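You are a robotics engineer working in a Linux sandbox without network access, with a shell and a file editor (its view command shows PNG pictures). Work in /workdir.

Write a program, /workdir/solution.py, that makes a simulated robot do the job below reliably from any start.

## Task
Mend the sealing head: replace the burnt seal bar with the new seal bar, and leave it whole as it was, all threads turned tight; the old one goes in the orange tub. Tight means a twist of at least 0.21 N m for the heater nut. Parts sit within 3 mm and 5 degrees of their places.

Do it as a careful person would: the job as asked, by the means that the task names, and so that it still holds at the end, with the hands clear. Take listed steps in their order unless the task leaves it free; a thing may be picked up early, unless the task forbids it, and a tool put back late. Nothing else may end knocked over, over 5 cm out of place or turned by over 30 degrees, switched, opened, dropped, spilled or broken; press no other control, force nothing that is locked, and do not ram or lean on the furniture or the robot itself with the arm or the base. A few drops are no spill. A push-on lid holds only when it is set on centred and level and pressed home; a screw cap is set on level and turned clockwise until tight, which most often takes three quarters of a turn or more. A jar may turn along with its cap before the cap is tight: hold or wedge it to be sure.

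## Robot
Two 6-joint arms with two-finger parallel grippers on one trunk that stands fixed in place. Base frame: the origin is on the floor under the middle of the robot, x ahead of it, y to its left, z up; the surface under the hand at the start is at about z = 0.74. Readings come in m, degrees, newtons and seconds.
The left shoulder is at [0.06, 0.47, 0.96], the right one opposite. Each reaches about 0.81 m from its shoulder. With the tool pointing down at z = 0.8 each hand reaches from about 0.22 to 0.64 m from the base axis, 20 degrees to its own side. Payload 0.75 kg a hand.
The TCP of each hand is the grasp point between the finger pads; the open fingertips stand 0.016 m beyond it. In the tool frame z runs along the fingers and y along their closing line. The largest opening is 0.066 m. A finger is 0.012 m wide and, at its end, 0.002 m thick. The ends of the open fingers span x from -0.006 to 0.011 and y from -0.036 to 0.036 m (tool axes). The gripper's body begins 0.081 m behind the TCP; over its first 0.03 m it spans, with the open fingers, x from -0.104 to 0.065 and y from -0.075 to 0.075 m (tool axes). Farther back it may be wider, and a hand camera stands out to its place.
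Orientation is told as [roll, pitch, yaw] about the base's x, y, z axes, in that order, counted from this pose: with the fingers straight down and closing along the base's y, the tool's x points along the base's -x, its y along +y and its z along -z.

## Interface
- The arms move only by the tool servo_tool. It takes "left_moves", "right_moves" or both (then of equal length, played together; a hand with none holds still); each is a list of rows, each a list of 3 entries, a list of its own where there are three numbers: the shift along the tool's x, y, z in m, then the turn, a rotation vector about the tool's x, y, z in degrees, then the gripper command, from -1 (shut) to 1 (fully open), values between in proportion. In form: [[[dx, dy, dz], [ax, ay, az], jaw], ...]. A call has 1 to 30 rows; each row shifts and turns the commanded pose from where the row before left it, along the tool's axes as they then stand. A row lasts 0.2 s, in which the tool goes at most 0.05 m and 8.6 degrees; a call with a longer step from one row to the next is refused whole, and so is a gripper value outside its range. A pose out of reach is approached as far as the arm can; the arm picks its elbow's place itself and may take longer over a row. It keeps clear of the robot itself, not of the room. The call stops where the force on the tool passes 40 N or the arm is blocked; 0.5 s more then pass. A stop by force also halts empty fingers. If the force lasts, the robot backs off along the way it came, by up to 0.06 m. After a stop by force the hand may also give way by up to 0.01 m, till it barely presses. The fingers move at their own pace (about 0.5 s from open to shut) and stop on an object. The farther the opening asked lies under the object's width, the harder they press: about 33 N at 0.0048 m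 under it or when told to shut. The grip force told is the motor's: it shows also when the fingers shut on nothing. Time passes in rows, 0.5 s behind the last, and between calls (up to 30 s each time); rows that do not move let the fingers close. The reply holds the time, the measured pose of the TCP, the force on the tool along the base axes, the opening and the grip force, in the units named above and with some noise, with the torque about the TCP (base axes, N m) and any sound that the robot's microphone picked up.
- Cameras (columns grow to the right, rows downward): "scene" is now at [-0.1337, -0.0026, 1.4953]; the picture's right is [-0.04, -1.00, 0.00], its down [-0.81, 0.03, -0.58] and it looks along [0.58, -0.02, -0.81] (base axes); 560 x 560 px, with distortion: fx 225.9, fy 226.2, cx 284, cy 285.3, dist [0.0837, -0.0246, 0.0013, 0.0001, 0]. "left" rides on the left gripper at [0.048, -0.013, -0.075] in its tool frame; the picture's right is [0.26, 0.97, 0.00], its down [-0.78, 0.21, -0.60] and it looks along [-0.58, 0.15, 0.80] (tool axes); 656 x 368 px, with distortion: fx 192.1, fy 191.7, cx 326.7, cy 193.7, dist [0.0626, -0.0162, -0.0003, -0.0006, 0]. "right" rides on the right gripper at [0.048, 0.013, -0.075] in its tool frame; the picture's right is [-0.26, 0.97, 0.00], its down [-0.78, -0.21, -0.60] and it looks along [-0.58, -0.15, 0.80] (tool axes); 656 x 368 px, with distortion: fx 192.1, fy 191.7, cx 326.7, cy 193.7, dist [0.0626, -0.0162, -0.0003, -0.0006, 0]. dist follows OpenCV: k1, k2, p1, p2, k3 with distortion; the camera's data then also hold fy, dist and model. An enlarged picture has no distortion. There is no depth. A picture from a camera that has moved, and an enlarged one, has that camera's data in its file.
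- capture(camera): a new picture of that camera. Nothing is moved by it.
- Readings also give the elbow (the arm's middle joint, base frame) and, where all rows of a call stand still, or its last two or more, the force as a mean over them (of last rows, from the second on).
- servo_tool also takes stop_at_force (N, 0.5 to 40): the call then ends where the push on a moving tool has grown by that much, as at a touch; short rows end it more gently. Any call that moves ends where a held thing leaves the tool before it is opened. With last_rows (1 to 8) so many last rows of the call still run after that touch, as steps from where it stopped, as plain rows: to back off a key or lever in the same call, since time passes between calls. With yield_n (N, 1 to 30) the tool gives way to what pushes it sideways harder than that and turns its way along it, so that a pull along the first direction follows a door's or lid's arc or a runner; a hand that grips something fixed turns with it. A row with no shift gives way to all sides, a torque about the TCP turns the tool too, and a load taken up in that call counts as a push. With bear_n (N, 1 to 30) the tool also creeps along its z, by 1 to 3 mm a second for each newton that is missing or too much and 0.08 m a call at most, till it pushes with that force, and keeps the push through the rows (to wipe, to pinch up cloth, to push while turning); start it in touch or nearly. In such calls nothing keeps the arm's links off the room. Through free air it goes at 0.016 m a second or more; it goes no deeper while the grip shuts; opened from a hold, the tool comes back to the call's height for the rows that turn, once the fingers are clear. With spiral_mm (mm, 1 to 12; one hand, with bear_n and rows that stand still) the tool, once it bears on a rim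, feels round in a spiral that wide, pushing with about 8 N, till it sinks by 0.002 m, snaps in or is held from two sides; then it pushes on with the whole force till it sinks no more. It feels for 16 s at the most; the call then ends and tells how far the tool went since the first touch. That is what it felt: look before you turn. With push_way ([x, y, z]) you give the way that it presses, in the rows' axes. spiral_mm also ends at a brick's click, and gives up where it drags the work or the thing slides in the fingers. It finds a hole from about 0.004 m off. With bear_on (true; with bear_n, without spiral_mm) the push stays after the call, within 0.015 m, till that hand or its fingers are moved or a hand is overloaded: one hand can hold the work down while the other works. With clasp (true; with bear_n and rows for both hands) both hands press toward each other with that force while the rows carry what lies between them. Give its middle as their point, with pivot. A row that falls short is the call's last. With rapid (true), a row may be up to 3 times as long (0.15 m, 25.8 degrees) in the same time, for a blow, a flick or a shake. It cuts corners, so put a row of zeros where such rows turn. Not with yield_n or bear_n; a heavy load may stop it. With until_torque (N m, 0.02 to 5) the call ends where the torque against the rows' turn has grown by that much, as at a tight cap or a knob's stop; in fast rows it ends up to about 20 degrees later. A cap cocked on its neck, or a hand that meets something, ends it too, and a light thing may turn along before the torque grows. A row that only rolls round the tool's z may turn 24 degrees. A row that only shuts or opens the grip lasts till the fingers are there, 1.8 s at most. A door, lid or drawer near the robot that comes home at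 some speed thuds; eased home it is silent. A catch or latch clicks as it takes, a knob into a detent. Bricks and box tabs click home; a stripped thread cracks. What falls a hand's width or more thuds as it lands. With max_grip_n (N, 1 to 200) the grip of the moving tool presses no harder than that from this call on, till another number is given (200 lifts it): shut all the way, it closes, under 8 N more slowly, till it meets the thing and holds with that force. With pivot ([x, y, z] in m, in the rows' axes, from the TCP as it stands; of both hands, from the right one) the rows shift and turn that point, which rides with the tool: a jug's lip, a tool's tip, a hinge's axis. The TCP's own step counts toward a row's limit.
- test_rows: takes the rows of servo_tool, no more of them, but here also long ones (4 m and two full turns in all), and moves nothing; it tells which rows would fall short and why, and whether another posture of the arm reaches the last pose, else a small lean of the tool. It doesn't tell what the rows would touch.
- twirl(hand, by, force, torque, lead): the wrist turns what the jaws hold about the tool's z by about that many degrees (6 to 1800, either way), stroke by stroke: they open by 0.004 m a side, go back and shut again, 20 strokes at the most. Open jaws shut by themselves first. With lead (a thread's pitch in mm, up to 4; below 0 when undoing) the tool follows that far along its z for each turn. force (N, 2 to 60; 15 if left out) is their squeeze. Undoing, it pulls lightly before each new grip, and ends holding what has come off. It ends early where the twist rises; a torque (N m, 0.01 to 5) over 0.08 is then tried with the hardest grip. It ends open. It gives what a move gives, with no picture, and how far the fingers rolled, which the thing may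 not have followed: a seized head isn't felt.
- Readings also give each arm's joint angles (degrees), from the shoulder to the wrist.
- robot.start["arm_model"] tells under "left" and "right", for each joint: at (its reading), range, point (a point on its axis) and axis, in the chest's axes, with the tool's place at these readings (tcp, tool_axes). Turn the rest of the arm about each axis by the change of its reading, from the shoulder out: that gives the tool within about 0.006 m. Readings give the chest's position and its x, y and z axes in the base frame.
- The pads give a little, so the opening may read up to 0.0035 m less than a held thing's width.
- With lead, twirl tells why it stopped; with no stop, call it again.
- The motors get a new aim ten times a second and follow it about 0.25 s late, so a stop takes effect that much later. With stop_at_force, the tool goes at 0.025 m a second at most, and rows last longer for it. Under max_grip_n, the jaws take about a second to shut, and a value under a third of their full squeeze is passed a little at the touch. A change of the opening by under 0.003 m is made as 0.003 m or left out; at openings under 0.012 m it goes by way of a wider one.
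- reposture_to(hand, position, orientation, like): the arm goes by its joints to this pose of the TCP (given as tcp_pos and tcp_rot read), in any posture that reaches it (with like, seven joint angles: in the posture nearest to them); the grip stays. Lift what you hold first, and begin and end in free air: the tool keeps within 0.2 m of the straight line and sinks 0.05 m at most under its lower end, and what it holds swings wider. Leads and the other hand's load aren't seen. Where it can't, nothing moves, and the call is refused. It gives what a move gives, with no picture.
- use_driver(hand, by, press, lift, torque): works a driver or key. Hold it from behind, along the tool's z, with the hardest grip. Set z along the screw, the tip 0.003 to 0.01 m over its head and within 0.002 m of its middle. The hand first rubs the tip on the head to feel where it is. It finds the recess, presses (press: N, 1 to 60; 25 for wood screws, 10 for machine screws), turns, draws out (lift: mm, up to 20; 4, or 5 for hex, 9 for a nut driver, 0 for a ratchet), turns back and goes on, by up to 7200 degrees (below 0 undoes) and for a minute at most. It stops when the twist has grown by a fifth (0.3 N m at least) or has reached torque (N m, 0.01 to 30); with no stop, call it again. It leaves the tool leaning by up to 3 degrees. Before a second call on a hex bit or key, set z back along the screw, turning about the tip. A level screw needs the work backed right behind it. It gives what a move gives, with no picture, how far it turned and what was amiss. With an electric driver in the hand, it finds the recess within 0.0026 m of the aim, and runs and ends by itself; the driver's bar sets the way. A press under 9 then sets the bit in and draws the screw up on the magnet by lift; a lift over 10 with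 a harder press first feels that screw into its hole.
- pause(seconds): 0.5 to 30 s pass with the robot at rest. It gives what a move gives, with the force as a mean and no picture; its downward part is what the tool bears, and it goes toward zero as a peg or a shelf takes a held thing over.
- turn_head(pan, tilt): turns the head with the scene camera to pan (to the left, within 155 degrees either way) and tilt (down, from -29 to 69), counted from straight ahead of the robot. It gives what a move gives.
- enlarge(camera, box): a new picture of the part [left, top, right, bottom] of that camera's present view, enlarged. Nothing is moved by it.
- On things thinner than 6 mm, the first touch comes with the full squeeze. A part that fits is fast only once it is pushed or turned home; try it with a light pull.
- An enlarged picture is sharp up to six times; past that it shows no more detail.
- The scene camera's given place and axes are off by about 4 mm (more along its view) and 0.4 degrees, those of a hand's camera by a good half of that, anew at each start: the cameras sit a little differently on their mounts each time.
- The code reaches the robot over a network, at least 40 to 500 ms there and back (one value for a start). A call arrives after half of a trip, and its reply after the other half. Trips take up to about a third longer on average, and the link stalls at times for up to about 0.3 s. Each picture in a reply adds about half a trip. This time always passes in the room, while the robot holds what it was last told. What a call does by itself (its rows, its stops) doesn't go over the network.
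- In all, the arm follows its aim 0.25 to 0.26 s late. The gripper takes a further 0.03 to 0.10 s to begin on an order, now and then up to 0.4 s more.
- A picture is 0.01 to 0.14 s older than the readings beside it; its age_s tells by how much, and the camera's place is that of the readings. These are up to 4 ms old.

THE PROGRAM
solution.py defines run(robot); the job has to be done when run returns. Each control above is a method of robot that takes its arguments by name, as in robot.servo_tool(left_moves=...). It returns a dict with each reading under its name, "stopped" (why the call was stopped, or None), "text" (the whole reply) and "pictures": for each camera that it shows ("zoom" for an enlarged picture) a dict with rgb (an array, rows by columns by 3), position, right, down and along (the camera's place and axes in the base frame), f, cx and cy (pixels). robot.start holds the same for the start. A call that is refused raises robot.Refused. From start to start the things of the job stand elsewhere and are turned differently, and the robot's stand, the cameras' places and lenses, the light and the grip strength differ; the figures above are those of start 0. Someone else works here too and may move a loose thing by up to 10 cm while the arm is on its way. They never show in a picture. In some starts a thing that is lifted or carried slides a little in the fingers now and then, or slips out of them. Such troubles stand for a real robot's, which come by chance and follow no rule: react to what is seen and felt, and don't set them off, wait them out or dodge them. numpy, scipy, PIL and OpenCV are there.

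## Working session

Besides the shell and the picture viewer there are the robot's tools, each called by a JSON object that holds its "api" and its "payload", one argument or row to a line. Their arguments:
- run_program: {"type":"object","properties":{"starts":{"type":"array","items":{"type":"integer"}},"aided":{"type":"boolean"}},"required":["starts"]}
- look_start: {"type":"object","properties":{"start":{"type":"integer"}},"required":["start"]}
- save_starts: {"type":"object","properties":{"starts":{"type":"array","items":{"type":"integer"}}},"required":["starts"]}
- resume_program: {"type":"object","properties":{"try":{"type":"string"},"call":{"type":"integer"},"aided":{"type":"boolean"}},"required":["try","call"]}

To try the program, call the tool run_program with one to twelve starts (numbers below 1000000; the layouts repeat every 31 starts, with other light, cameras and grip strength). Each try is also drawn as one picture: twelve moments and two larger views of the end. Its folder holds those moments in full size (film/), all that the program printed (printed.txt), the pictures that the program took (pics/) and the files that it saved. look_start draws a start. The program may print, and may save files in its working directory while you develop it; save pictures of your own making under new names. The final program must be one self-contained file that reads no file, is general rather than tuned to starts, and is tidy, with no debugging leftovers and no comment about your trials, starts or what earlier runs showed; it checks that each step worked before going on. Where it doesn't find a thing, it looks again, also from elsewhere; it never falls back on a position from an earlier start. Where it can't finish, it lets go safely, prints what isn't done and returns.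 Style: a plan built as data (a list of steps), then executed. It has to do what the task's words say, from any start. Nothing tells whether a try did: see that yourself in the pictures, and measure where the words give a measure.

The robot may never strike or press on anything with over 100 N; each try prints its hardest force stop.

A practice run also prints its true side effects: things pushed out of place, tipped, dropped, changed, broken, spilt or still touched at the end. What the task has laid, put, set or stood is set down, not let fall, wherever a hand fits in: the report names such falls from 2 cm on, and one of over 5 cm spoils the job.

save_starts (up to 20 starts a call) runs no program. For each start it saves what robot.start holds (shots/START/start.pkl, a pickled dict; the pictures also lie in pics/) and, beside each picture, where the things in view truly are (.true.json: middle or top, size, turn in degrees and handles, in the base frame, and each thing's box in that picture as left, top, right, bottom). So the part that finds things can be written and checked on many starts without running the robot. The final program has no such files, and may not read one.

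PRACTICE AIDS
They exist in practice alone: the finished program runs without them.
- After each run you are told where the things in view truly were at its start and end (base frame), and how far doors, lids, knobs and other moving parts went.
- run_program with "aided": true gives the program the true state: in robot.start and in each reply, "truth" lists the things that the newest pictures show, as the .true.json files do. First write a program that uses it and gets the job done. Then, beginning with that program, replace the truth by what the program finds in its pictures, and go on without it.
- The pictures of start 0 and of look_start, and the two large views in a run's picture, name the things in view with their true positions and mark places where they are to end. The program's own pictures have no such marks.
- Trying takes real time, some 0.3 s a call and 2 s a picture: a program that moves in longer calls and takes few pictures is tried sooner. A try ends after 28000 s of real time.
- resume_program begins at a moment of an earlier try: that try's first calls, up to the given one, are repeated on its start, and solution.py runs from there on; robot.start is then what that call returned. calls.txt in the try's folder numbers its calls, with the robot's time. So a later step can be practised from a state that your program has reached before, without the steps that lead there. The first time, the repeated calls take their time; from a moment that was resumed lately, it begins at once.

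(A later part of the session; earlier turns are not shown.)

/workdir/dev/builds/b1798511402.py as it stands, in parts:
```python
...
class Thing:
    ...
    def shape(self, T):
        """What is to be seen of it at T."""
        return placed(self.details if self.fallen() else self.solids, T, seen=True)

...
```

```bash
cd /workdir; rm -rf /tmp/src_042; cp -r src /tmp/src_042; cat dev/tb.py; awk '/^  3(1[5-9]|2|3|4)[0-9]? /||/trouble/||/step/' runs/042_start8/trace.txt | head -0; grep -n "step 10" runs/042_start8/trace.txt; sed -n '/step 10 call/,/step 11 call/p' runs/042_start8/trace.txt | cut -c1-200 | head -60
```

```text
"""trace with the truth of a thing: tb.py RUN a b name"""
import sys,glob,pickle,re
d=sorted(glob.glob(f'/workdir/runs/{sys.argv[1]}*'))[0];a,b=map(int,sys.argv[2:4]);names=sys.argv[4:]
s,L=pickle.load(open(d+'/log.pkl','rb'));n=0;last=None
for l in open(d+'/trace.txt'):
    m=re.match(r'  (\d+) ',l)
    if m: n=int(m.group(1))
    if a<=n<=b and 'locate head' not in l and 'locate tub' not in l:
        t=''
        if m and names and not isinstance(L[n-1][2],str):
            t=' '.join('%s y%d t%d'%([round(1000*c) for c in x['centre']],x['yaw'],x['tilt']) for x in L[n-1][2].get('truth',[]) if 'centre' in x and any(k in x['name'] for k in names))
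            t,last=('' if t==last else t),t or last
        print(re.sub(r'\s+',' ',l.rstrip())[:125],t and '|| '+t)
274: [step 10 call 313 t 448.0]
 [step 10 call 313 t 448.0]
  314 l mv [340. -19. 872.] e [ 0.6 -0.4  2.1 -0.2 -0.2  0.1] F [-1.  1. -5.] w 0.0336
  315 l mv [278. 439. 950.] e [-2.5 -1.   0.2  0.1 -0.3 -0.4] F [ 7. -1.  0.] w 0.0336
  318 locate head [(1.05, [338, -9]), (0.56, [706, -27]), (0.41, [701, -163])] [338. -16. 740.]
  318 locate tub [(0.62, [414, -297]), (0.62, [420, -305]), (0.37, [420, -305])] [ 417. -301.  741.]
  318 locate heater block [(1.05, [275, -187]), (1.05, [275, -187])] [ 274. -185.  741.]
  319 r mv [ 276. -184.  847.] e [ 2.   0.9  0.2  0.2 -0.2  0.3] F [-4. -6.  2.] w 0.0476
  320 see heater block 0.66 [ 2.5 -2.7 -0.1] [-0.8  1.1 -0. ]
  321 r mv [ 273. -187.  792.] e [ 1.5  0.1  0.1 -0.2 -0.1  0.1] F [ 1. -0.  4.] w 0.0476
  322 see heater block 0.65 [ 1.4  1.6 -0.4] [ 0.6 -0.2  0.1]
  323 r mv [ 276. -190.  782.] e [ 2.6 -1.4 -0.4 -0.3 -0.1 -0.2] F [-1.  2.  3.] w 0.0476
  324 r st [ 274. -189.  781.] e [ 0.7  0.1 -1.2 -0.1  0.   0.1] F [2. 1. 3.] w 0.0476
  325 r mv [ 273. -189.  760.] e [-0.2  0.1 -1.6 -0.1 -0.   0.1] F [2. 1. 2.] w 0.0476
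  325 r st [ 273. -189.  760.] e [-0.2  0.1 -1.6 -0.1 -0.   0.1] F [2. 1. 2.] w 0.0476
  327 r mv [ 272. -188.  780.] e [-0.5 -0.1 -2.  -0.2  0.3  0.1] F [-0. -0. -7.] w 0.0294
  328 load 0.65 [-0.9  0.7 -1.1] [-0.  -0.2  0.2]
      held [-0.8  0.7 18.3] tilt 1.0
  330 r mv [308. -57. 853.] e [-1.7 -1.4 -0.6 -0.7  0.4  0.3] F [ 2.  0. -7.] w 0.0294
  331 see head 0.36 [ -3.9 -12.1   1.5] [ 0.5  0.4 -0.8]
  trouble: the head is not where it was
  333 r mv [ 463. -173.  782.] e [ 0.7 -0.6  2.2  0.1  0.1  0.3] F [-6. -5. -0.] w 0.0294
  334 load 0.68 [-0.6  0.4  0.3] [-0.  -0.3  0.1]
      held [-1.5  1.1 18.6] tilt 0.7
  335 r mv! [ 461. -171.  761.] e [-1.   0.9  5.2  0.1 -0.2 -0.2] F [-2. -4.  8.] w 0.0294
  337 r mv [ 461. -169.  797.] e [ 0.3  1.6  3.5  0.3 -0.  -0. ] F [ 1.  1. -4.] w 0.0396
  338 see heater block 0.61 [-1.3  0.3 -0. ] [1.  0.6 0.4]
  339 r mv [ 460. -169.  872.] e [-0.3 -0.   1.9  0.3 -0.4  0.3] F [-0. -0. -4.] w 0.0396
  340 r mv [ 277. -438.  946.] e [-2.8  2.2 -3.6  0.2  0.  -0.3] F [ 6.  2. -0.] w 0.0396
  343 locate head [(1.07, [338, -9]), (0.58, [709, -19]), (0.43, [698, -168])] [338. -16. 740.]
  343 locate tub [(0.62, [414, -297]), (0.62, [420, -305]), (0.46, [420, -305])] [ 417. -301.  741.]
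  343 locate heater block [(1.11, [464, -170]), (1.07, [464, -169])] [ 462. -170.  742.]
  344 r mv [ 463. -170.  851.] e [ 0.6  0.1  2.6  0.2 -0.2  0.5] F [-7. -5.  0.] w 0.0476
  345 see heater block 0.66 [-1.9  1.7 -0.3] [-0.1  0.   0.1]
  346 r mv [ 463. -166.  795.] e [ 2.1  2.1  2.5  0.1 -0.4 -0.3] F [2. 0. 3.] w 0.0476
  347 see heater block 0.71 [ 2.  -1.9 -0.6] [-0.5 -0.  -0.4]
  348 r mv [ 465. -173.  783.] e [ 2.7 -2.   0.3  0.2 -0.3  0.2] F [0. 2. 3.] w 0.0476
  349 r st [ 462. -170.  782.] e [-0.3  0.5 -0.7  0.1 -0.  -0.3] F [-1. -2.  2.] w 0.0476
  350 r mv [ 462. -170.  760.] e [-0.6  0.2 -1.7  0.1  0.  -0. ] F [-5. -4.  1.] w 0.0476
  350 r st [ 462. -170.  760.] e [-0.6  0.2 -1.7  0.1  0.  -0. ] F [-5. -4.  1.] w 0.0476
  352 r mv [ 460. -171.  777.] e [-1.1 -0.4 -4.2 -0.5  0.5  0. ] F [ 0.  0. -7.] w 0.0294
  353 r mv [ 460. -171.  781.] e [ 0.2 -0.3 -0.3 -0.  -0.1  0. ] F [ 1.  2. -7.] w 0.0294
  354 load 0.64 [-1.   0.4 -1.7] [ 0.  -0.6  0.1]
      held [-1.7  0.4 17.6] tilt 0.0
  356 r mv [309. -58. 850.] e [-0.4 -1.4 -2.7 -0.4  0.2  0.1] F [ 1.  0. -7.] w 0.0294
  357 see head 0.53 [-8.7 -2.5  0.8] [-0.1 -0.  -0.3]
  358 r mv [334. -11. 841.] e [ 0.2 -0.5 -0.1 -0.3  0.3  0.2] F [-4. -7. -1.] w 0.0294
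  359 load 0.71 [-0.6 -0.7 -0.1] [-0.   0.5  0.1]
      held [-2.2 -0.3 17.5] tilt 0.5
  365 r st [334.  -9. 840.] e [ 0.5  2.1  1.7  0.2 -0.4  0. ] F [ 4.  7. -5.] w 0.0294
  366 r mv! [336. -11. 832.] e [ 2.3 -0.4  5.9  0.2 -0.2 -0.3] F [-2. -3.  9.] w 0.0294
  367 load 0.67 [0.2 0.3 0.1] [ 0.  -0.1  0.2]
      held [-2.  -0.1 17.6] tilt 0.3
  felt 368 stopped in row 2 (right hand): it sank and bears again, or is held from two sides; the commanded pose is now the measured one
  felt 368 ['the right tool went since the first touch:[-0.0013, 0.0004, -0.0326]']
  368 feel_in [334.8 -10.8 799.6] F [-1.  1.  4.]
  369 load 0.62 [ 0.5  0.3 -0.6] [ 0.  -1.8  0. ]
      held [-2.   0.2 17. ] tilt 1.5
  370 r mv! [335. -11. 800.] e [-0.2  0.   3.8 -0.   0.1  0. ] F [ 3.  6. -4.] w 0.0294
  371 load 0.63 [ 0.  -0.1 -0. ] [-0.   0.1 -0. ]
      held [-2.   0.1 16.9] tilt 1.5
```

```bash
cd /workdir; sed -n '/step 14 call/,/step 15 call/p' runs/042_start8/trace.txt | cut -c1-230
```

```text
 [step 14 call 470 t 676.2]
  471 r mv [356. -61. 871.] e [-0.3 -0.3  1.3  0.   0.   0.2] F [ 0.  1. -4.] w 0.0382
  472 r mv [ 280. -439.  952.] e [ 0.5  1.1  1.6  0.1 -0.3 -0.3] F [ 7.  1. -0.] w 0.0382
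  475 locate head [(1.13, [337, -9]), (0.9, [337, -9]), (0.54, [647, -117])] [338. -10. 740.]
  475 locate tub [(0.63, [420, -305]), (0.62, [414, -297]), (0.42, [420, -305])] [ 417. -301.  741.]
  475 locate left nut [(1.28, [411, 205]), (1.04, [411, 205]), (0.96, [411, 205])] [407. 194. 748.]
  476 l mv [405. 195. 852.] e [-2.5  0.5 -0.6 -0.1 -0.3  0.1] F [-5.  4.  0.] w 0.0476
  477 see left nut 0.83 [-0.4  1.7 -2.1] [ 0.1 -0.3  0.8]
  478 l mv [408. 195. 796.] e [ 0.9 -0.7  0.5 -0.  -0.2  0.2] F [ 2. -1.  3.] w 0.0476
  479 see left nut 0.82 [-0.9  0.7 -0.3] [-0.1  0.2  0. ]
  480 l mv [407. 196. 785.] e [ 1.4 -0.4 -1.  -0.1 -0.1  0.1] F [ 2. -2.  3.] w 0.0476
  480 l st [407. 196. 785.] e [ 1.4 -0.4 -1.  -0.1 -0.1  0.1] F [ 2. -2.  3.] w 0.0476
  481 l mv [407. 196. 765.] e [ 1.2  0.2 -0.7 -0.2 -0.2 -0. ] F [ 2. -2.  4.] w 0.0476
  484 l st [406. 195. 765.] e [ 0.2 -0.9 -0.1  0.3  0.4  0. ] F [-5.  3.  1.] w 0.0476
  486 l mv [407. 197. 777.] e [-0.4  0.9 -4.1  0.4  0.3  0.1] F [-0.  1. -6.] w 0.0281
  487 l mv [407. 197. 779.] e [ 0.7 -0.3 -2.1 -0.2 -0.2  0. ] F [ 2. -3. -7.] w 0.0281
  488 load 0.84 [ 0.4 -1.1 -2.5] [0.  0.2 0. ]
      held [ 0.3 -1.1 17.5] tilt 0.8
  stop 489 stopped in row 29 (left hand): the held thing left the tool; the commanded pose is now the measured one
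  489 l mv [328.  77. 844.] e [37.7 54.4 -8.9 -0.4  0.  48.1] F [ 0. -0.  0.] w 0.0
  trouble: the left arm was stopped on its way
  492 l mv [333.  75. 886.] e [ 1.7 -2.4 16.2 -1.5 -1.   0.1] F [ 0. -0. -5.] w 0.0099
  493 anchor left True
  494 l mv [280. 441. 954.] e [-0.3  1.4  4.5 -0.1 -0.5 -0. ] F [ 6. -0.  0.] w 0.0099
  497 locate head [(1.15, [337, -9]), (0.93, [337, -9]), (0.58, [648, -118])] [338. -10. 740.]
  497 locate tub [(0.62, [414, -297]), (0.61, [420, -305]), (0.44, [428, -299])] [ 417. -301.  741.]
  498 l mv [278. 441. 954.] e [-1.5 -0.  -0.4 -0.   0.2  0.2] F [ 2.  1. -1.] w 0.0655
  499 l mv [255.  87. 864.] e [ 1.1  0.3  3.6 -0.3 -0.2 -0.2] F [-4.  7. -0.] w 0.0655
  500 see head 0.66 [ 4.9  1.  -3.1] [ 0.5 -0.1  0. ]
  502 l mv [290. 164. 862.] e [ 0.   0.4  1.5  0.2 -0.   0.1] F [ 5. -7. -1.] w 0.0655
  503 see head 0.75 [ 1.9 -4.  -0.3] [-0.3  0.  -0.6]
  505 l mv [369. 127. 862.] e [ 1.9  0.3  1.7 -0.2 -0.1  0.2] F [-7.  6. -0.] w 0.0655
  506 see head 0.56 [-1.3 -2.   0.1] [ 0.1 -0.2  0.5]
  507 examine left nut [330. 112. 749.] support 25 at [327. 109. 754.] roll -175 yaw -1 42s || true [([330, 107, 754], 96.0, 160), ([359, -66, 810], 179.0, 0)]
  508 l mv [370. 127. 862.] e [ 1.9 -0.9 -0.1  0.1  0.  -0.2] F [-1.  2.  1.] w 0.0655
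  509 l mv [206.  12. 862.] e [ 0.4  1.   1.8 -0.  -0.  -0.2] F [-2.  7.  1.] w 0.0655
  510 see head 0.61 [-1.1  5.9  2.9] [-0.2 -0.2 -0.2]
  512 l mv [255.  81. 860.] e [-0.2  0.4 -0.   0.5  0.3 -0.2] F [ 4. -9. -1.] w 0.0655
  513 see head 0.65 [-0.2 -3.  -2. ] [-0.3  0.7  0.1]
  515 l mv [325.  32. 861.] e [ 0.8  0.5  1.  -0.2 -0.1 -0. ] F [-6.  8. -0.] w 0.0655
  516 examine left nut [283.  23. 749.] support 5 at [330.  10. 779.] roll 135 yaw -24 43s || true [([330, 107, 754], 96.0, 160), ([359, -66, 810], 179.0, 0)]
  517 l mv [327.  31. 860.] e [ 1.9 -0.9 -0.8 -0.   0.1  0. ] F [-2.  2.  2.] w 0.0655
  518 l mv [279.  30. 861.] e [-0.7  0.2  1.3  0.1 -0.1 -0.3] F [ 5. -9. -1.] w 0.0655
  519 see head 0.71 [ 0.2  2.1 -0.1] [-0.4 -0.4  0.4]
  521 l mv [318. 106. 860.] e [ 0.7 -0.2  0.4 -0.1  0.1 -0. ] F [ 6. -7. -2.] w 0.0655
  522 see head 0.69 [ 0.8 -3.7 -1.9] [ 0.  -0.  -0.8]
  524 l mv [394.  68. 861.] e [ 0.9 -0.2  0.8 -0.  -0.2  0.1] F [-8.  8. -0.] w 0.0655
  525 see head 0.61 [-1.5 -0.2  1.4] [ 0.5 -0.1  0.5]
  526 examine left nut [357.  51. 749.] support 7 at [321.  38. 793.] roll -179 yaw -1 46s || true [([330, 107, 754], 96.0, 160), ([359, -66, 810], 179.0, 0)]
  527 l mv [395.  68. 870.] e [ 1.5  0.2  0.2 -0.2 -0.1 -0.2] F [ 0.  0. -5.] w 0.0655
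  528 l mv [280. 438. 950.] e [ 0.5 -1.6  0.4 -0.  -0.2 -0. ] F [ 7. -0. -1.] w 0.0655
  529 r mv [ 278. -441.  952.] e [-0.2  0.7 -0.1  0.2  0.1  0.1] F [0. 1. 1.] w 0.066
  530 r mv [ 343. -112.  859.] e [ 1.5 -1.2 -0.8 -0.2  0.5 -0.4] F [-4. -8.  1.] w 0.066
  531 see head 0.63 [-5.5  5.   0.6] [ 0.9  0.8 -0. ]
  533 r mv [ 257. -111.  859.] e [ 0.6 -1.1 -1.4 -0.2  0.2  0.2] F [ 4.  7. -2.] w 0.066
  534 see head 0.60 [ 0.4  2.5 -1. ] [1.  0.2 0.5]
  536 r mv [258. -26. 861.] e [ 0.6 -0.6  0.5  0.2  0.5  0. ] F [-4. -9.  0.] w 0.066
  537 see head 0.71 [ 1.8 -1.2  1.5] [-0.3 -0.3 -0.5]
  538 examine left nut [318. -71. 749.] support 7 at [346. -67. 791.] roll 45 yaw 119 48s || true [([330, 107, 754], 96.0, 160), ([359, -66, 810], 179.0, 0)]
  539 r mv [258. -22. 858.] e [-0.7  1.8 -0.5 -0.1  0.1 -0.1] F [-2. -2.  0.] w 0.066
  540 r mv [410. -89. 859.] e [ 1.2 -1.7 -0.6  0.1  0.4 -0.5] F [-7. -7.  0.] w 0.066
  541 see head 0.68 [-3.8 -1.4  2.4] [-0.3  0.5  0.5]
  543 r mv [323. -78. 858.] e [-1.4  0.5 -2.3 -0.1  0.5 -0. ] F [ 6.  8. -1.] w 0.066
  544 see head 0.70 [ 1.3  2.  -0.9] [ 0.4 -0.4 -0. ]
  546 r mv [332.   7. 861.] e [-1.2  0.7  0.5  0.2  0.1  0.1] F [ -6. -10.   0.] w 0.066
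  547 see head 0.78 [ 2.2 -1.5  0.3] [-0.7 -0.4 -0.1]
  548 examine left nut [393. -42. 749.] support 230 at [354. -62. 811.] roll 0 yaw -1 42s || true [([330, 107, 754], 96.0, 160), ([359, -66, 810], 179.0, 0)]
  548 locate left nut [(0.82, [330, 112])] [354. -62. 802.]
  549 r mv [ 280. -439.  949.] e [ 0.4  1.1 -1.5 -0.2  0.2 -0.1] F [ 6.  2. -1.] w 0.066
  550 l mv [341. -52. 907.] e [-0.5  2.3  1.2 -0.1  0.2  0.1] F [-6. 14. -2.] w 0.0476
  551 see left nut 0.71 [ 3.6 -4.5  0.2] [-0.7  0.1 -1.1]
  552 l mv [354. -63. 853.] e [ 1.4  0.6  1.3  0.1 -0.   0.2] F [-8. 12.  0.] w 0.0476
  553 see left nut 0.84 [-0.  -0.1  0.1] [ 0.3 -0.2  0.2]
  554 l mv [354. -62. 837.] e [ 0.   2.6 -6.1  0.6  0.3  0.1] F [-6. 10.  2.] w 0.0476
  555 l st [354. -65. 843.] e [-0.1 -0.5 -0.5  0.1  0.4 -0.2] F [-8. 15. -0.] w 0.0476
  556 l mv [355. -66. 820.] e [-1.6 -0.  -2.5  0.2  0.5  0.2] F [-1.  0.  3.] w 0.0476
  559 l st [357. -66. 822.] e [ 0.   0.4 -0.8 -0.2 -0.  -0. ] F [-0. -0. -4.] w 0.0476
  561 l mv [355. -61. 833.] e [ -2.    4.8 -19.5   1.6   1.1   0.3] F [ -4.   7. -21.] w 0.0283
  562 l mv [353. -56. 841.] e [ -1.8   4.6 -10.7   1.5   1.    0.1] F [-11.  18. -23.] w 0.0288
  563 load 0.67 [ 2.3 -0.6  1.9] [ 0.   0.3 -0. ]
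      held [ 0.2 -0.6 21.3] tilt 0.9
  564 l mv [352. -54. 846.] e [ -1.4   2.1 -10.7   0.7   0.4  -0.1] F [-10.  17. -23.] w 0.029
  565 l mv [350. -51. 851.] e [-1.6  2.7 -5.3  0.9  0.5 -0.3] F [-15.  24. -25.] w 0.0294
  stop 566 stopped in row 6 (left hand): the force on the tool passed its limit at 40 N (the readings are from after the stop); the commanded pose is now the measured one
  566 l mv [339. -42. 826.] e [ 52.1 -63.  -30.3  -3.1  -3.3 103.1] F [-9. 20. -4.] w 0.0283
  trouble: the left arm was stopped on its way
  stop 567 stopped in row 6 (left hand): the held thing left the tool; the commanded pose is now the measured one
  567 l mv [343. -52. 865.] e [ 4.1 -9.4  9.8 -2.4 -1.3  0.3] F [  5. -10.   2.] w 0.0
  trouble: the left arm was stopped on its way
  570 anchor left True
  571 l mv [284. 439. 953.] e [ 4.5 -0.7  2.6  0.  -0.8 -0.3] F [ 7. -1.  0.] w 0.0099
  574 locate head [(1.11, [323, 14]), (0.94, [323, 14]), (0.58, [648, -118])] [323.  14. 740.]
  574 locate tub [(0.62, [414, -297]), (0.59, [420, -305]), (0.42, [420, -305])] [ 417. -301.  741.]
  575 r mv [ 278. -441.  949.] e [0.1 0.  0.  0.  0.1 0. ] F [-1. -1.  0.] w 0.066
  576 r mv [418. -60. 856.] e [ 1.  -0.2 -4.3 -0.   0.4  0. ] F [ -8. -10.  -1.] w 0.066
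  577 see head 0.62 [-2.3 -5.   0.6] [-0.1  0.9 -0. ]
  579 r mv [339. -95. 857.] e [-0.5  1.  -2.8 -0.1  0.4 -0.1] F [ 6.  7. -3.] w 0.066
  580 see head 0.64 [0.4 2.7 0.5] [-0.   0.2 -0.2]
  582 r mv [306. -19. 860.] e [ 1.6 -0.3  0.   0.1  0.2  0.2] F [-4. -9. -1.] w 0.066
  583 see head 0.67 [1.7 1.5 0.8] [ 0.5 -0.1  0.4]
  584 examine left nut [382. -41. 749.] support 215 at [338. -43. 811.] roll -1 yaw -1 34s || true [([328, 113, 756], 87.0, 146), ([342, -43, 810], 164.0, 0)]
  584 locate left nut [(0.87, [382, -41]), (0.84, [351, 35]), (0.76, [324, 112])] [338. -43. 802.]
  585 r mv [303. -18. 869.] e [-0.8  1.3 -0.9 -0.2 -0.  -0.5] F [ 0.  0. -5.] w 0.066
  586 r mv [ 279. -439.  948.] e [-0.7  0.6 -2.  -0.5  0.2 -0.3] F [ 6.  1. -0.] w 0.066
  587 l mv [335. -43. 911.] e [ 1.  -2.2  4.6 -0.8 -0.3  0.3] F [-8. 14. -3.] w 0.0481
  588 see left nut 0.66 [ 3.7 -0.4  0.4] [ 0.5 -0.3 -1.4]
  589 l mv [342. -42. 851.] e [ 2.3  0.7 -1.1 -0.   0.   0.6] F [ 2. -2.  3.] w 0.0481
  590 see left nut 0.78 [-0.8  0.8 -0. ] [0.4 0.4 0.8]
  591 l mv [340. -43. 843.] e [ 0.6 -0.8  0.3 -0.1 -0.1 -0.3] F [ 2. -3.  3.] w 0.0481
  591 l st [340. -43. 843.] e [ 0.6 -0.8  0.3 -0.1 -0.1 -0.3] F [ 2. -3.  3.] w 0.0481
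  592 l mv [340. -44. 821.] e [-0.5 -1.  -1.  -0.3 -0.1  0.1] F [ 1. -2.  3.] w 0.0481
  594 l st [340. -43. 822.] e [-0.7 -0.2 -0.3  0.3 -0.1  0.1] F [-6. 10.  1.] w 0.0481
  596 l mv [338. -38. 831.] e [ -2.1   4.3 -21.3   1.7   1.    0.3] F [ -3.   8. -22.] w 0.0285
  597 l mv [335. -34. 841.] e [ -2.9   3.7 -11.5   1.6   1.   -0.2] F [-13.  22. -24.] w 0.029
  598 load 0.63 [ 1.5 -0.2  1.3] [0.  1.2 0. ]
      held [-1.7 -0.2 21. ] tilt 6.5
  599 l mv [334. -32. 845.] e [ -1.3   1.8 -10.4   0.5   0.5  -0. ] F [ -9.  17. -22.] w 0.0292
  600 l mv [332. -31. 849.] e [-1.3  1.6 -7.   0.6  0.4  0.1] F [-10.  19. -25.] w 0.0294
  stop 601 stopped in row 6 (left hand): the force on the tool passed its limit at 40 N (the readings are from after the stop); the commanded pose is now the measured one
  601 l mv [328. -16. 827.] e [ -82.5 -209.5   42.9    1.5   -2.9   -3.3] F [-11.  20.  -2.] w 0.0283
  trouble: the left arm was stopped on its way
  stop 602 stopped in row 6 (left hand): the held thing left the tool; the commanded pose is now the measured one
  602 l mv [331. -26. 863.] e [  2.8 -10.1   8.   -1.9  -1.4  -0. ] F [ 5. -8.  1.] w 0.0
  trouble: the left arm was stopped on its way
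  605 anchor left True
  606 l mv [281. 439. 952.] e [ 1.1 -1.5  2.1  0.  -0.2 -0.3] F [ 7. -1. -1.] w 0.0099
  609 locate head [(1.07, [313, 41]), (0.9, [313, 41]), (0.59, [648, -118])] [313.  41. 740.]
  609 locate tub [(0.63, [414, -297]), (0.6, [420, -305]), (0.44, [420, -305])] [ 417. -301.  741.]
  610 l mv [279. 441. 952.] e [-1.8  2.2 -0.3  0.1  0.4  0.3] F [ 2. -0. -2.] w 0.066
  611 l mv [243. 117. 865.] e [ 3.6 -3.2  4.7 -0.6 -0.2  0. ] F [-2.  7. -1.] w 0.066
  612 see head 0.63 [ 3.   1.5 -2.2] [ 0.6  0.3 -0.3]
  614 l mv [274. 197. 858.] e [-0.5  0.  -2.1  0.2  0.3  0.6] F [ 4. -7. -2.] w 0.066
  615 see head 0.72 [ 1.5 -2.9  0.1] [-0.4  0.  -0. ]
  617 l mv [355. 161. 862.] e [ 2.8 -1.9  1.6 -0.1 -0.   0.4] F [-5.  6. -1.] w 0.066
  618 see head 0.61 [-1.6 -1.8  0.3] [ 0.  -0.1  0.4]
  619 examine left nut [315. 148. 749.] support 203 at [314. 145. 760.] roll -180 yaw 3 34s || true [([316, 141, 757], 83.0, 180), ([330, -17, 810], 165.0, 0)]
  619 locate left nut [(1.12, [315, 148]), (0.84, [340, 64]), (0.78, [369, -12])] [314. 145. 751.]
  620 l mv [315. 118. 852.] e [ 0.  -2.3 -0.2 -0.2 -0.  -0.4] F [-4.  7. -0.] w 0.0481
  621 see left nut 0.78 [ 0.2 -1.9  1.3] [-1.1  1.4  4.5]
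  622 l mv [315. 135. 800.] e [-0.3  1.7 -0.4  0.5  0.2  0.1] F [ 1. -2.  3.] w 0.0481
  623 see left nut 0.78 [-0.4 -0.5 -0.4] [-0.6 -0.1 -0.1]
  624 l mv [314. 136. 790.] e [-0.5  1.1 -1.5  0.3  0.3  0.3] F [ 1. -1.  3.] w 0.0481
  624 l st [314. 136. 790.] e [-0.5  1.1 -1.5  0.3  0.3  0.3] F [ 1. -1.  3.] w 0.0481
  625 l mv [314. 142. 771.] e [-0.1  1.2 -0.5  0.   0.   0.2] F [ 1. -2.  3.] w 0.0481
  631 l st [315. 140. 771.] e [ 0.4 -0.8  0.2  0.   0.  -0. ] F [-5.  6.  2.] w 0.0481
  633 l mv [316. 139. 799.] e [ 1.1 -0.  -1.7  0.4 -0.1 -0.1] F [-0.  1. -6.] w 0.0281
  634 load 0.57 [ 1.1 -0.5 -1.2] [0. 2. 0.]
      held [ 3.4 -0.5  2. ] tilt 155.6
  635 l mv [380. 208. 785.] e [-0.6  2.2 -0.4  0.5 -0.  -0.3] F [ 2. -1.  1.] w 0.0281
  636 load 0.55 [-0.3  0.6  2.5] [-0.   0.9 -0. ]
      held [3.1 0.1 4.5] tilt 156.5
  637 l mv! [382. 207. 776.] e [ 1.4 -0.3  7.8 -0.3 -0.6 -0.5] F [-14.   8.  17.] w 0.0281
  639 l mv [399. 231. 792.] e [ 1.6 -0.6  1.1  0.1 -0.2  0.2] F [-2. -1. -4.] w 0.0382
  640 l mv [399. 232. 849.] e [ 0.   0.9 -0.7  0.  -0.2  0.2] F [ 7. -2. -4.] w 0.066
  641 l mv [360. 147. 861.] e [-1.4  0.1  0.7  0.   0.4 -0.1] F [ 6. -6. -2.] w 0.066
  643 l mv [332. 227. 861.] e [ 0.4  0.4  0.5 -0.  -0.2 -0.3] F [ 5. -5. -2.] w 0.066
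  645 l mv [411. 257. 861.] e [0.  0.1 1.3 0.1 0.1 0.1] F [-7.  4.  0.] w 0.066
  646 examine left nut [377. 198. 768.] support 233 at [392. 231. 757.] roll 0 yaw 1 19s || true [([393, 230, 757], -118.0, 0), ([330, -17, 810], 165.0, 0)]
  647 l mv [279. 439. 950.] e [-0.5 -0.8 -0.3 -0.1 -0.1 -0.1] F [ 6. -2. -0.] w 0.066
  650 locate head [(1.13, [313, 41]), (0.96, [313, 41]), (0.58, [648, -118])] [310.  37. 740.]
  650 locate tub [(0.63, [414, -297]), (0.62, [420, -305]), (0.41, [420, -305])] [ 417. -301.  741.]
  650 locate left nut [(1.28, [397, 240]), (1.09, [397, 240]), (0.42, [290, 301])] [392. 231. 748.]
  651 l mv [391. 232. 854.] e [-0.1  0.5  0.9 -0.2 -0.3  0.4] F [-5.  4. -1.] w 0.0481
  652 see left nut 0.81 [ 0.2 -1.3  0.4] [ 0.1 -0.2 -0.4]
  653 l mv [392. 230. 800.] e [ 0.4  0.2  1.   0.1  0.2 -0.2] F [ 3. -1.  3.] w 0.0481
  654 see left nut 0.85 [-0.2  0.3  0.7] [-0.4  0.3  1.3]
  655 l mv [391. 229. 791.] e [-0.7 -1.1  0.3 -0.  -0.1 -0.1] F [ 1. -1.  3.] w 0.0481
  655 l st [391. 229. 791.] e [-0.7 -1.1  0.3 -0.  -0.1 -0.1] F [ 1. -1.  3.] w 0.0481
  656 l mv [392. 231. 769.] e [ 0.3  0.7 -0.5 -0.  -0.  -0.2] F [ 1. -1.  3.] w 0.0481
  656 l st [392. 231. 769.] e [ 0.3  0.7 -0.5 -0.  -0.  -0.2] F [ 1. -1.  3.] w 0.0481
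  658 l mv [393. 231. 779.] e [ 1.  -0.2 -1.6  0.   0.2 -0. ] F [-1.  1. -6.] w 0.0281
  659 load 0.76 [-0.6 -0.9 -1.7] [-0.  -0.1  0. ]
      held [-0.3 -0.9 17.8] tilt 0.5
  661 l mv [269.  68. 853.] e [-0.2 -0.4 -0.2  0.   0.1  0.4] F [-5.  8.  1.] w 0.0281
  662 see head 0.74 [-1.2  2.3  1.8] [0.  0.2 0.1]
  663 l mv [298.  89. 841.] e [ 0.2 -0.1 -0.6 -0.2  0.  -0.2] F [ 0. -2.  2.] w 0.0281
  664 load 0.74 [ 0.1  1.  -0.7] [0.  0.8 0. ]
      held [-0.   0.1 17.1] tilt 0.3
  665 l st [298.  90. 838.] e [ 0.4  0.2 -0.5 -0.2 -0.3  0.1] F [ 0. -2.  1.] w 0.0281
  666 l mv! [297.  89. 826.] e [-0.2 -0.5  0.1 -0.2 -0.1 -0.1] F [ 1. -2.  8.] w 0.0281
  667 load 0.78 [-0.   0.1  0.4] [ 0.   0.4 -0. ]
      held [ 0.1  0.1 17.5] tilt 0.8
  668 l mv! [297.  89. 826.] e [ 0.1 -0.1  4.6  0.  -0.   0. ] F [-1.  2. 17.] w 0.0281
  669 load 0.75 [ 0.1 -0.  -0.2] [ 0.   0.2 -0. ]
      held [ 0.3  0.1 17.2] tilt 1.0
  671 l mv [299.  89. 852.] e [ 1.1  0.1  0.7  0.  -0.2  0.5] F [-1.  0. -5.] w 0.038
  672 see head 0.75 [ 1.1 -1.2  0.3] [-0.8 -0.2 -0.3]
  673 seat left nut rise 7.0 0.69 [-0.4 -0.2  1.4] [ 0.1 -0.1  0. ]
      in hand [-1.8 -0.9 43.2]
run the left nut down
 [step 15 call 673 t 1096.2]
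```

```bash
cd /workdir/dev; cat mont.py; python3 - <<'EOF'
import cv2,numpy as np
d='/workdir/runs/042_start8/'
a=cv2.imread(d+'x507.jpg');b=[cv2.imread(d+f'v{n}.jpg') for n in (331,357)]
b=np.hstack([cv2.resize(x,(750,int(750*x.shape[0]/x.shape[1]))) for x in b][:1]+[cv2.resize(b[1],(750,int(750*b[0].shape[0]/b[0].shape[1])))])
cv2.imwrite('/tmp/m.png',np.vstack([a,b]))
EOF
```

```text
import sys
from PIL import Image,ImageDraw
def mont(files,out,cols=3,w=656,h=400,labels=None):
    rows=(len(files)+cols-1)//cols
    W=Image.new('RGB',(cols*w,rows*h))
    for i,f in enumerate(files):
        im=Image.open(f) if isinstance(f,str) else Image.fromarray(f)
        k=min(w/im.width,h/im.height);im=im.resize((int(im.width*k),int(im.height*k)),Image.LANCZOS)
        W.paste(im,((i%cols)*w,(i//cols)*h))
        lab=labels[i] if labels else (f.split('/')[-1] if isinstance(f,str) else str(i))
        ImageDraw.Draw(W).text(((i%cols)*w+3,(i//cols)*h+3),lab,fill=(255,255,0))
    W.save(out)
if __name__=='__main__':
    mont(sys.argv[5:],sys.argv[1],int(sys.argv[2]),int(sys.argv[3]),int(sys.argv[4]))
```

View /tmp/m.png

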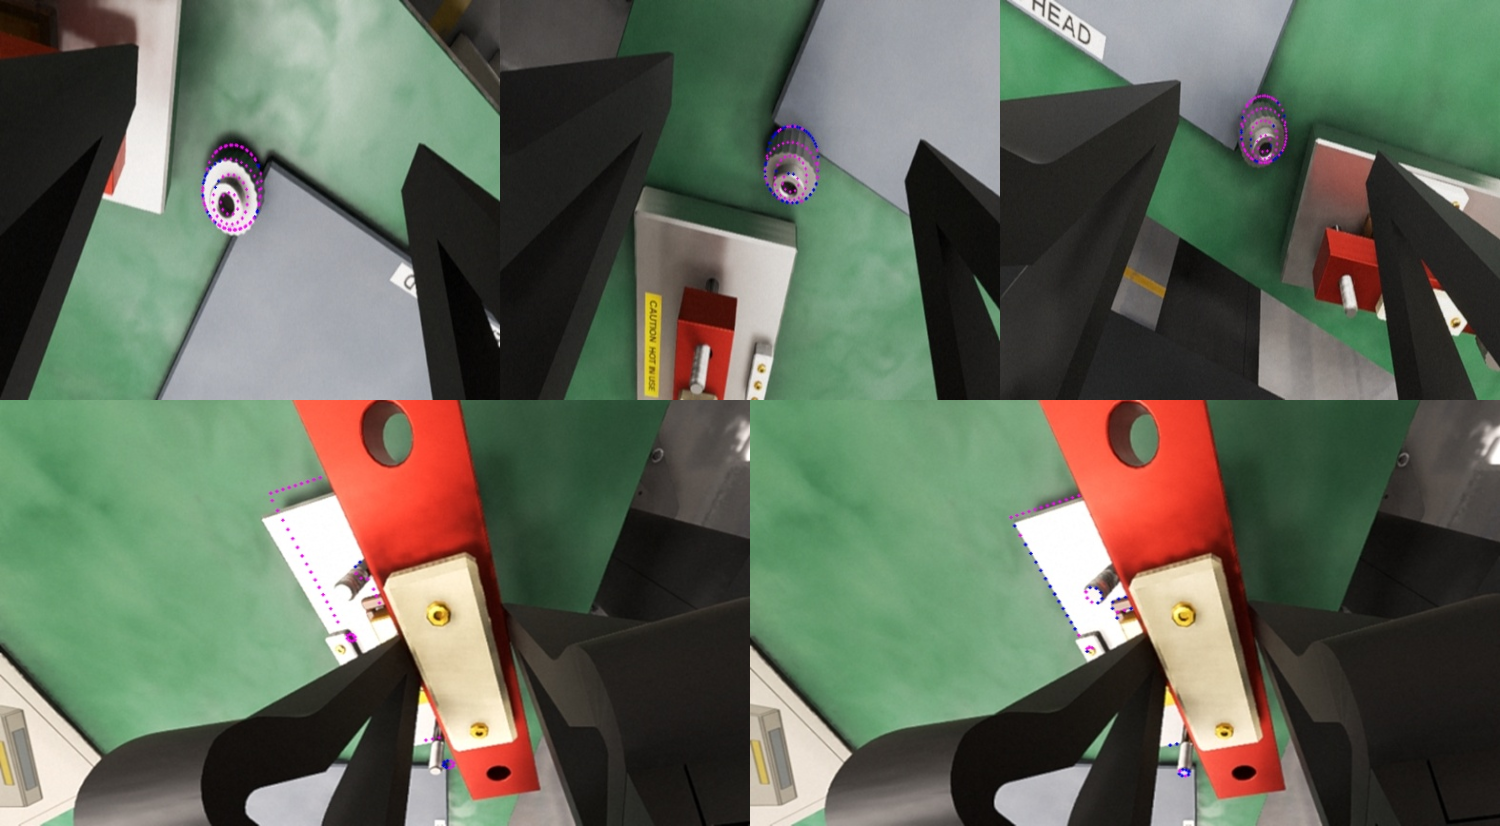

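```bash
cd /workdir; for s in 13 25 27 29 45 49 55 3 8 17; do echo "== $s"; sed -n '/step 10 call/,/step 11 call/p' runs/042_start$s/trace.txt | grep -E "see head|mv!|feel_in|trouble" | cut -c1-110; done
```

```text
== 13
  360 see head 0.54 [2.9 8.3 0.3] [ 0.   0.1 -0.4]
  369 r mv! [352.  -2. 835.] e [-1.4 -0.8  6.4 -0.   0.2 -0. ] F [-1. -3.  9.] w 0.0295
  371 feel_in [354.3  -0.3 801. ] F [-1. -2.  2.]
  373 r mv! [354.  -1. 802.] e [-0.1 -1.1  2.7 -0.2  0.1 -0. ] F [ 6.  8. -1.] w 0.0295
  377 see head 0.49 [ 0.9  0.2 -0.5] [-0.4 -0.5  0.5]
== 25
  402 see head 0.66 [-6.6 -4.8  0.4] [0.1 0.4 0.3]
  411 r mv! [350.  -1. 827.] e [ 0.9 -0.6 -0.7 -0.4  0.3 -0.2] F [-0.  0.  1.] w 0.0296
  413 r mv! [350.  -0. 800.] e [-0.2  0.3  2.2  0.1 -0.   0.1] F [ 2.  4. 11.] w 0.0296
  417 see head 0.66 [ 1.4 -0.2  0.4] [-0.  -0.4 -0.1]
== 27
  404 see head 0.71 [ 0.  -0.5  0. ] [-0.3  0.   0.1]
  413 l mv! [388.  19. 829.] e [-0.4  0.2 -0.8  0.3 -0.  -0.1] F [ 2. -2.  1.] w 0.0295
  415 l mv! [388.  18. 802.] e [-0.5 -0.6  1.  -0.1  0.1 -0. ] F [ 3. -6. 11.] w 0.0295
  419 see head 0.83 [-0.4  0.8 -0.1] [ 0.5  0.1 -0. ]
== 29
  402 see head 0.66 [-1.2 -1.2 -1.2] [-0.4  0.3  0.4]
  411 l mv! [387.  52. 828.] e [-0.5 -0.5 -1.  -0.1 -0.1  0. ] F [0. 0. 0.] w 0.0295
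  413 l mv! [388.  52. 802.] e [ 0.7 -0.8  3.3 -0.3 -0.1 -0.1] F [ 1. -1.  7.] w 0.0295
  417 see head 0.73 [1.3 0.8 0.9] [ 0.2 -0.3 -0.2]
== 45
  trouble: the right arm was stopped on its way
  371 see head 0.60 [ 0.7  3.2 -0. ] [ 0.  -0.  -0.1]
  380 r mv! [339.   3. 833.] e [ 0.8 -0.5 -0.6  0.1  0.2 -0.1] F [1. 2. 0.] w 0.0296
  382 r mv! [339.   3. 805.] e [ 0.3  0.1  2.3 -0.2  0.  -0.3] F [ 2.  4. 12.] w 0.0296
  386 see head 0.64 [-0.1 -0.   0.3] [-0.3  0.8  0.3]
== 49
  363 see head 0.70 [-1.7  1.5  0.8] [ 0.5 -0.1 -0.3]
  367 r mv! [352.   0. 825.] e [-0.5 -0.6 -2.4 -0.3 -0.   0.1] F [2. 2. 0.] w 0.0295
  369 r mv! [352.   1. 800.] e [-0.8  0.5  1.4 -0.2  0.  -0.1] F [-3. -5.  5.] w 0.0295
  373 see head 0.70 [ 0.8 -0.7 -0.9] [-0.3 -0.1  0.1]
== 55
  389 see head 0.70 [-1.5 -0.5  0.1] [0.2 0.1 0. ]
  398 r mv! [341.   0. 830.] e [-0.5  1.2  0.1 -0.2  0.1  0.3] F [0. 2. 1.] w 0.0295
  400 r mv! [341.   1. 816.] e [ 0.4  0.5 16.1  0.4 -0.3 -0. ] F [-3. -7. 24.] w 0.0295
  404 see head 0.70 [ 0.  -0.2  0.6] [0.  0.2 0.1]
  413 r mv! [340.  -3. 836.] e [-1.  -1.2  6.  -0.4 -0.2  0.3] F [-5. -8. 14.] w 0.0295
  415 feel_in [341.1  -0.2 801.6] F [0. 0. 2.]
  417 r mv! [341.  -0. 802.] e [0.  0.  2.1 0.  0.  0. ] F [-0. -1.  1.] w 0.0295
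  421 see head 0.60 [ 0.4 -0.1 -0.3] [ 0.  -0.3 -0.2]
== 3
  326 see head 0.70 [0.4 2.8 0.1] [-0.1  0.1 -0.4]
  335 r mv! [334.  10. 828.] e [-0.4 -0.5  0.3 -0.3  0.2 -0. ] F [1. 1. 0.] w 0.0294
  337 r mv! [334.   9. 800.] e [ 0.1 -0.6  2.8  0.3 -0.4  0.1] F [4. 4. 2.] w 0.0294
  341 see head 0.63 [ 0.2 -0.1 -0. ] [ 0.1 -0.2  0.1]
== 8
  331 see head 0.36 [ -3.9 -12.1   1.5] [ 0.5  0.4 -0.8]
  trouble: the head is not where it was
  335 r mv! [ 461. -171.  761.] e [-1.   0.9  5.2  0.1 -0.2 -0.2] F [-2. -4.  8.] w 0.0294
  357 see head 0.53 [-8.7 -2.5  0.8] [-0.1 -0.  -0.3]
  366 r mv! [336. -11. 832.] e [ 2.3 -0.4  5.9  0.2 -0.2 -0.3] F [-2. -3.  9.] w 0.0294
  368 feel_in [334.8 -10.8 799.6] F [-1.  1.  4.]
  370 r mv! [335. -11. 800.] e [-0.2  0.   3.8 -0.   0.1  0. ] F [ 3.  6. -4.] w 0.0294
  374 see head 0.61 [ 0.1 -0.5  0.1] [-0.1 -0.2  0. ]
== 17
  352 see head 0.72 [-0.7 -0.9  0.2] [-0.1 -0.1 -0.3]
  358 r mv! [320. -12. 829.] e [ 0.2 -0.3 -0.4 -0.2 -0.1  0.1] F [2. 3. 0.] w 0.0295
  360 r mv! [321. -12. 801.] e [ 0.6 -0.1  1.6  0.  -0.1  0. ] F [2. 0. 9.] w 0.0295
  364 see head 0.58 [ 0.7  0.9 -0.5] [ 0.3 -0.   0.2]
```

```bash
cd /workdir/dev; python3 tb.py 042_start27 8 24 carrier | cut -c1-190; echo; python3 tb.py 042_start27 314 345 "new seal" | cut -c1-190; echo; python3 tb.py 042_start27 740 800 nut | cut -c1-220
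```

```text
 9 locate new bar [(1.13, [614, 100]), (0.36, [696, 216]), (0.28, [710, 51])] [614. 100. 740.] || [452, 64, 778] y-71 t0
draw the head between the arms 
 [step 2 call 9 t 7.3] 
 10 l mv [445. 63. 890.] e [-0.7 1.4 -1.6 0.1 0.1 0.2] F [-8. 9. -2.] w 0.039 
 11 see head 0.83 [12.1 3. 1. ] [ 1.4 -2.3 -0.1] 
 12 l mv [443. 65. 841.] e [ 0.3 0.1 -1.5 0.1 0.1 0.2] F [ 1. -1. 2.] w 0.039 
 13 see head 0.78 [-0.1 0. 0.4] [0.1 0.2 0. ] 
 14 l mv [442. 64. 825.] e [-0.2 -0.2 -0.9 0.1 0.1 0.1] F [ 1. -1. 2.] w 0.039 
 14 l st [442. 64. 825.] e [-0.2 -0.2 -0.9 0.1 0.1 0.1] F [ 1. -1. 2.] w 0.039 
 15 l mv [442. 63. 804.] e [-0.1 -0.5 -0.6 0.1 0.1 -0.1] F [ 2. -1. 2.] w 0.039 
 15 l st [442. 63. 804.] e [-0.1 -0.5 -0.6 0.1 0.1 -0.1] F [ 2. -1. 2.] w 0.039 
 stop 17 stopped in row 11 (left hand): the arm was blocked; the commanded pose is now the measured one 
 17 l mv! [435. 62. 804.] e [53.4 41.5 0. 0.4 -1. 5.2] F [-1. 1. 2.] w 0.0295 || [443, 62, 778] y-67 t0
 20 l mv [440. 57. 872.] e [ 4.8 -3.2 15.7 -1.4 -1.4 0.1] F [ 0. -0. -4.] w 0.0395 
 21 see head 0.74 [ 0.1 -0.7 -0. ] [-0. -0.1 -0.6] 
 trouble: the head is not yet within reach 
 22 anchor left True 
 23 l mv [280. 439. 949.] e [ 0.2 -1.1 -1.1 -0. 0.3 -0.4] F [ 6. -1. -1.] w 0.0395 

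 314 l mv [421. 186. 862.] e [-0.4 2. -0.9 0.3 0.2 0.2] F [-8. 6. -0.] w 0.066 || [380, 180, 750] y89 t0
 315 l mv [279. 439. 949.] e [-0.7 -1.1 -1.4 -0.2 -0.4 0. ] F [ 6. -1. -1.] w 0.066 
 318 locate new bar [(1.16, [373, 176])] [373. 184. 743.] 
 319 l mv [371. 186. 850.] e [-2. 1.2 -1.2 -0. -0.2 -0.3] F [-4. 4. 0.] w 0.066 
 320 see new bar 0.61 [ 4.4 0.3 -2.1] [-2. 1.2 -0.6] 
 321 l mv [377. 177. 796.] e [ 3.5 -2.8 1.1 -0.7 -0.7 0. ] F [-0. 0. 1.] w 0.066 
 322 see new bar 0.63 [ 0.2 -0.2 0.4] [1.7 0.8 0.1] 
 323 l mv [375. 177. 786.] e [ 2.4 -2.3 0.1 -0.4 -0.2 0.4] F [-1. 2. 2.] w 0.066 
 324 l st [373. 179. 786.] e [ 0.5 -0.8 -0.4 0.2 0.2 -0.2] F [2. 0. 0.] w 0.066 
 325 l mv [377. 177. 775.] e [ 4. -2.9 10.4 -0.5 -0.8 0.5] F [-4. 2. 25.] w 0.066 || [382, 179, 750] y90 t0
 trouble: the fingers have met something 
 326 l mv [376. 177. 869.] e [ 0.1 0. -0.7 -0.3 -0.1 -0.2] F [-0. -0. -4.] w 0.066 || [382, 178, 750] y90 t0
 327 l mv [281. 441. 949.] e [ 1.4 1. -0.7 -0.1 -0.3 -0.3] F [ 6. -1. -1.] w 0.066 
 330 locate new bar [(1.16, [375, 174])] [373. 180. 741.] 
 331 l mv [372. 181. 848.] e [-0.9 1. -2.5 0.4 0.5 0.5] F [-4. 5. 0.] w 0.042 
 332 see new bar 0.70 [ 0.8 -1.3 -0.2] [-2.8 -2.1 0.2] 
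 333 l mv [374. 175. 794.] e [ 2.4 -3.7 -0.7 -0.2 -0.2 -0.5] F [ 0. -0. 2.] w 0.042 
 334 see new bar 0.79 [-0.2 -0.7 0.8] [ 0.1 -1.8 -0.4] 
 335 l mv [373. 178. 786.] e [ 1.7 -1.7 -0.3 -0.1 -0.4 -0.3] F [-1. -2. 3.] w 0.042 
 337 l st [373. 179. 784.] e [ 1.6 -0.2 -2.4 -0. -0.1 0.1] F [ 1. -1. 2.] w 0.042 
 338 l mv [372. 179. 765.] e [ 0.3 -0.1 -0.2 -0.1 -0.2 0. ] F [ 1. -1. 2.] w 0.042 
 338 l st [372. 179. 765.] e [ 0.3 -0.1 -0.2 -0.1 -0.2 0. ] F [ 1. -1. 2.] w 0.042 
 340 l mv [370. 180. 790.] e [-1.3 0.8 -2.3 0.4 0.5 -0. ] F [ 1. -1. -7.] w 0.0235 || [378, 179, 774] y89 t1
 341 load 0.69 [ 0.1 -1.7 0.4] [0. 0.2 0.1] 
 held [-0.1 -1.7 24.1] tilt 2.3 
 342 l mv [369. 40. 859.] e [-1.1 2.7 -0.4 0.3 0.4 -0.2] F [-6. 10. -2.] w 0.0235 || [376, 39, 843] y111 t3
 343 see head 0.84 [-1.6 -8.2 0.7] [0.3 0.1 0.4] || [376, 38, 843] y111 t3
 344 l mv [388. 18. 800.] e [ 1. 0.1 -0.7 0.1 -0.1 0.1] F [-7. 9. -1.] w 0.0235 || [396, 17, 786] y112 t3
 345 load 0.72 [-1.9 0. 0.9] [ 0. 2.3 -0. ] || [397, 17, 785] y112 t2
 held [-1. -1.7 25. ] tilt 0.1 

 740 seat right nut rise 0.1 0.75 [0.5 0.4 0.4] [-0.1 0.2 0. ] || [376, 68, 809] y-131 t0 [409, -35, 809] y-71 t0
 in hand [ 0.5 3.7 24.1] 
 741 r st [412. -34. 825.] e [ 0.8 0.2 0.1 -0.1 0.3 0.2] F [ 4. 7. -1.] w 0.0381 
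 stop 753 stopped in row 1 (right hand): the held thing left the tool; the commanded pose is now the measured one 
 768 see head 0.50 [ 1.3 -3.9 -0. ] [ 0.3 0. -3.5] || [375, 66, 809] y-135 t0 [402, -38, 809] y-75 t0
 769 seat right nut rise 0.4 0.65 [ 0.5 0.2 -0.2] [-0. 0.1 0. ] 
 in hand [-17.4 -20. 35.8] 
 772 r st [404. -38. 829.] e [ 1.2 0.1 4.7 -0.1 -0.7 -0.1] F [-5. -8. 0.] w 0.038 
 felt 32 43 23 10 19 -3 25 14 9 3 0 1 1 2 0 6 7 6 4 6 2 2 | grip 25.4 [] 
 trouble: the right nut is not between the fingers 
 777 r mv [410. -34. 891.] e [ 2.1 1.8 20.8 1.5 -1.3 -0. ] F [ 1. 0. -4.] w 0.01 
 778 anchor right True 
 779 r mv [ 279. -441. 952.] e [-1.2 -0.8 1.7 -0.4 -0.9 -0. ] F [6. 1. 0.] w 0.01 
 783 r mv [401. -39. 899.] e [-1.2 -1.8 4. 0.1 -0.4 -0.2] F [ -8. -10. -1.] w 0.038 
 784 see head 0.73 [-2.3 -1.7 -0.6] [-0. 0.2 -0. ] 
 785 r mv [401. -37. 856.] e [ 0.3 0.5 1. 0.1 -0.4 0.6] F [2. 2. 2.] w 0.038 
 786 see head 0.69 [0.1 0.3 0.3] [-0.2 -0.1 0. ] 
 787 r mv [403. -37. 847.] e [ 2. -1.1 1.4 0.2 -0.4 -0. ] F [2. 3. 3.] w 0.038 
 789 r st [400. -37. 843.] e [-1.5 -0.5 -2.6 -0.3 0.1 0.3] F [-8. -9. -0.] w 0.038 
 790 r mv [403. -38. 824.] e [ 1.3 -1.4 -0.8 -0.1 0.1 -0.3] F [2. 3. 3.] w 0.038 
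 792 r st [401. -37. 823.] e [-0.7 -0.6 -2. -0.4 0.1 0.1] F [-3. -5. 0.] w 0.038 
 795 see head 0.54 [2.2 0.6 0.5] [-0.3 -0. 0.1] 
 796 seat right nut rise 0.3 0.66 [0.4 0.4 0.4] [-0.1 0.1 0. ] 
 in hand [ 1.4 1.7 22. ] 
 799 r st [404. -39. 823.] e [-0.5 -1. -1.5 -0.3 0.5 -0.3] F [6. 7. 1.] w 0.038 
 twist angle 44 
 felt 36 20 35 34 37 | grip 32.5 [] 
```

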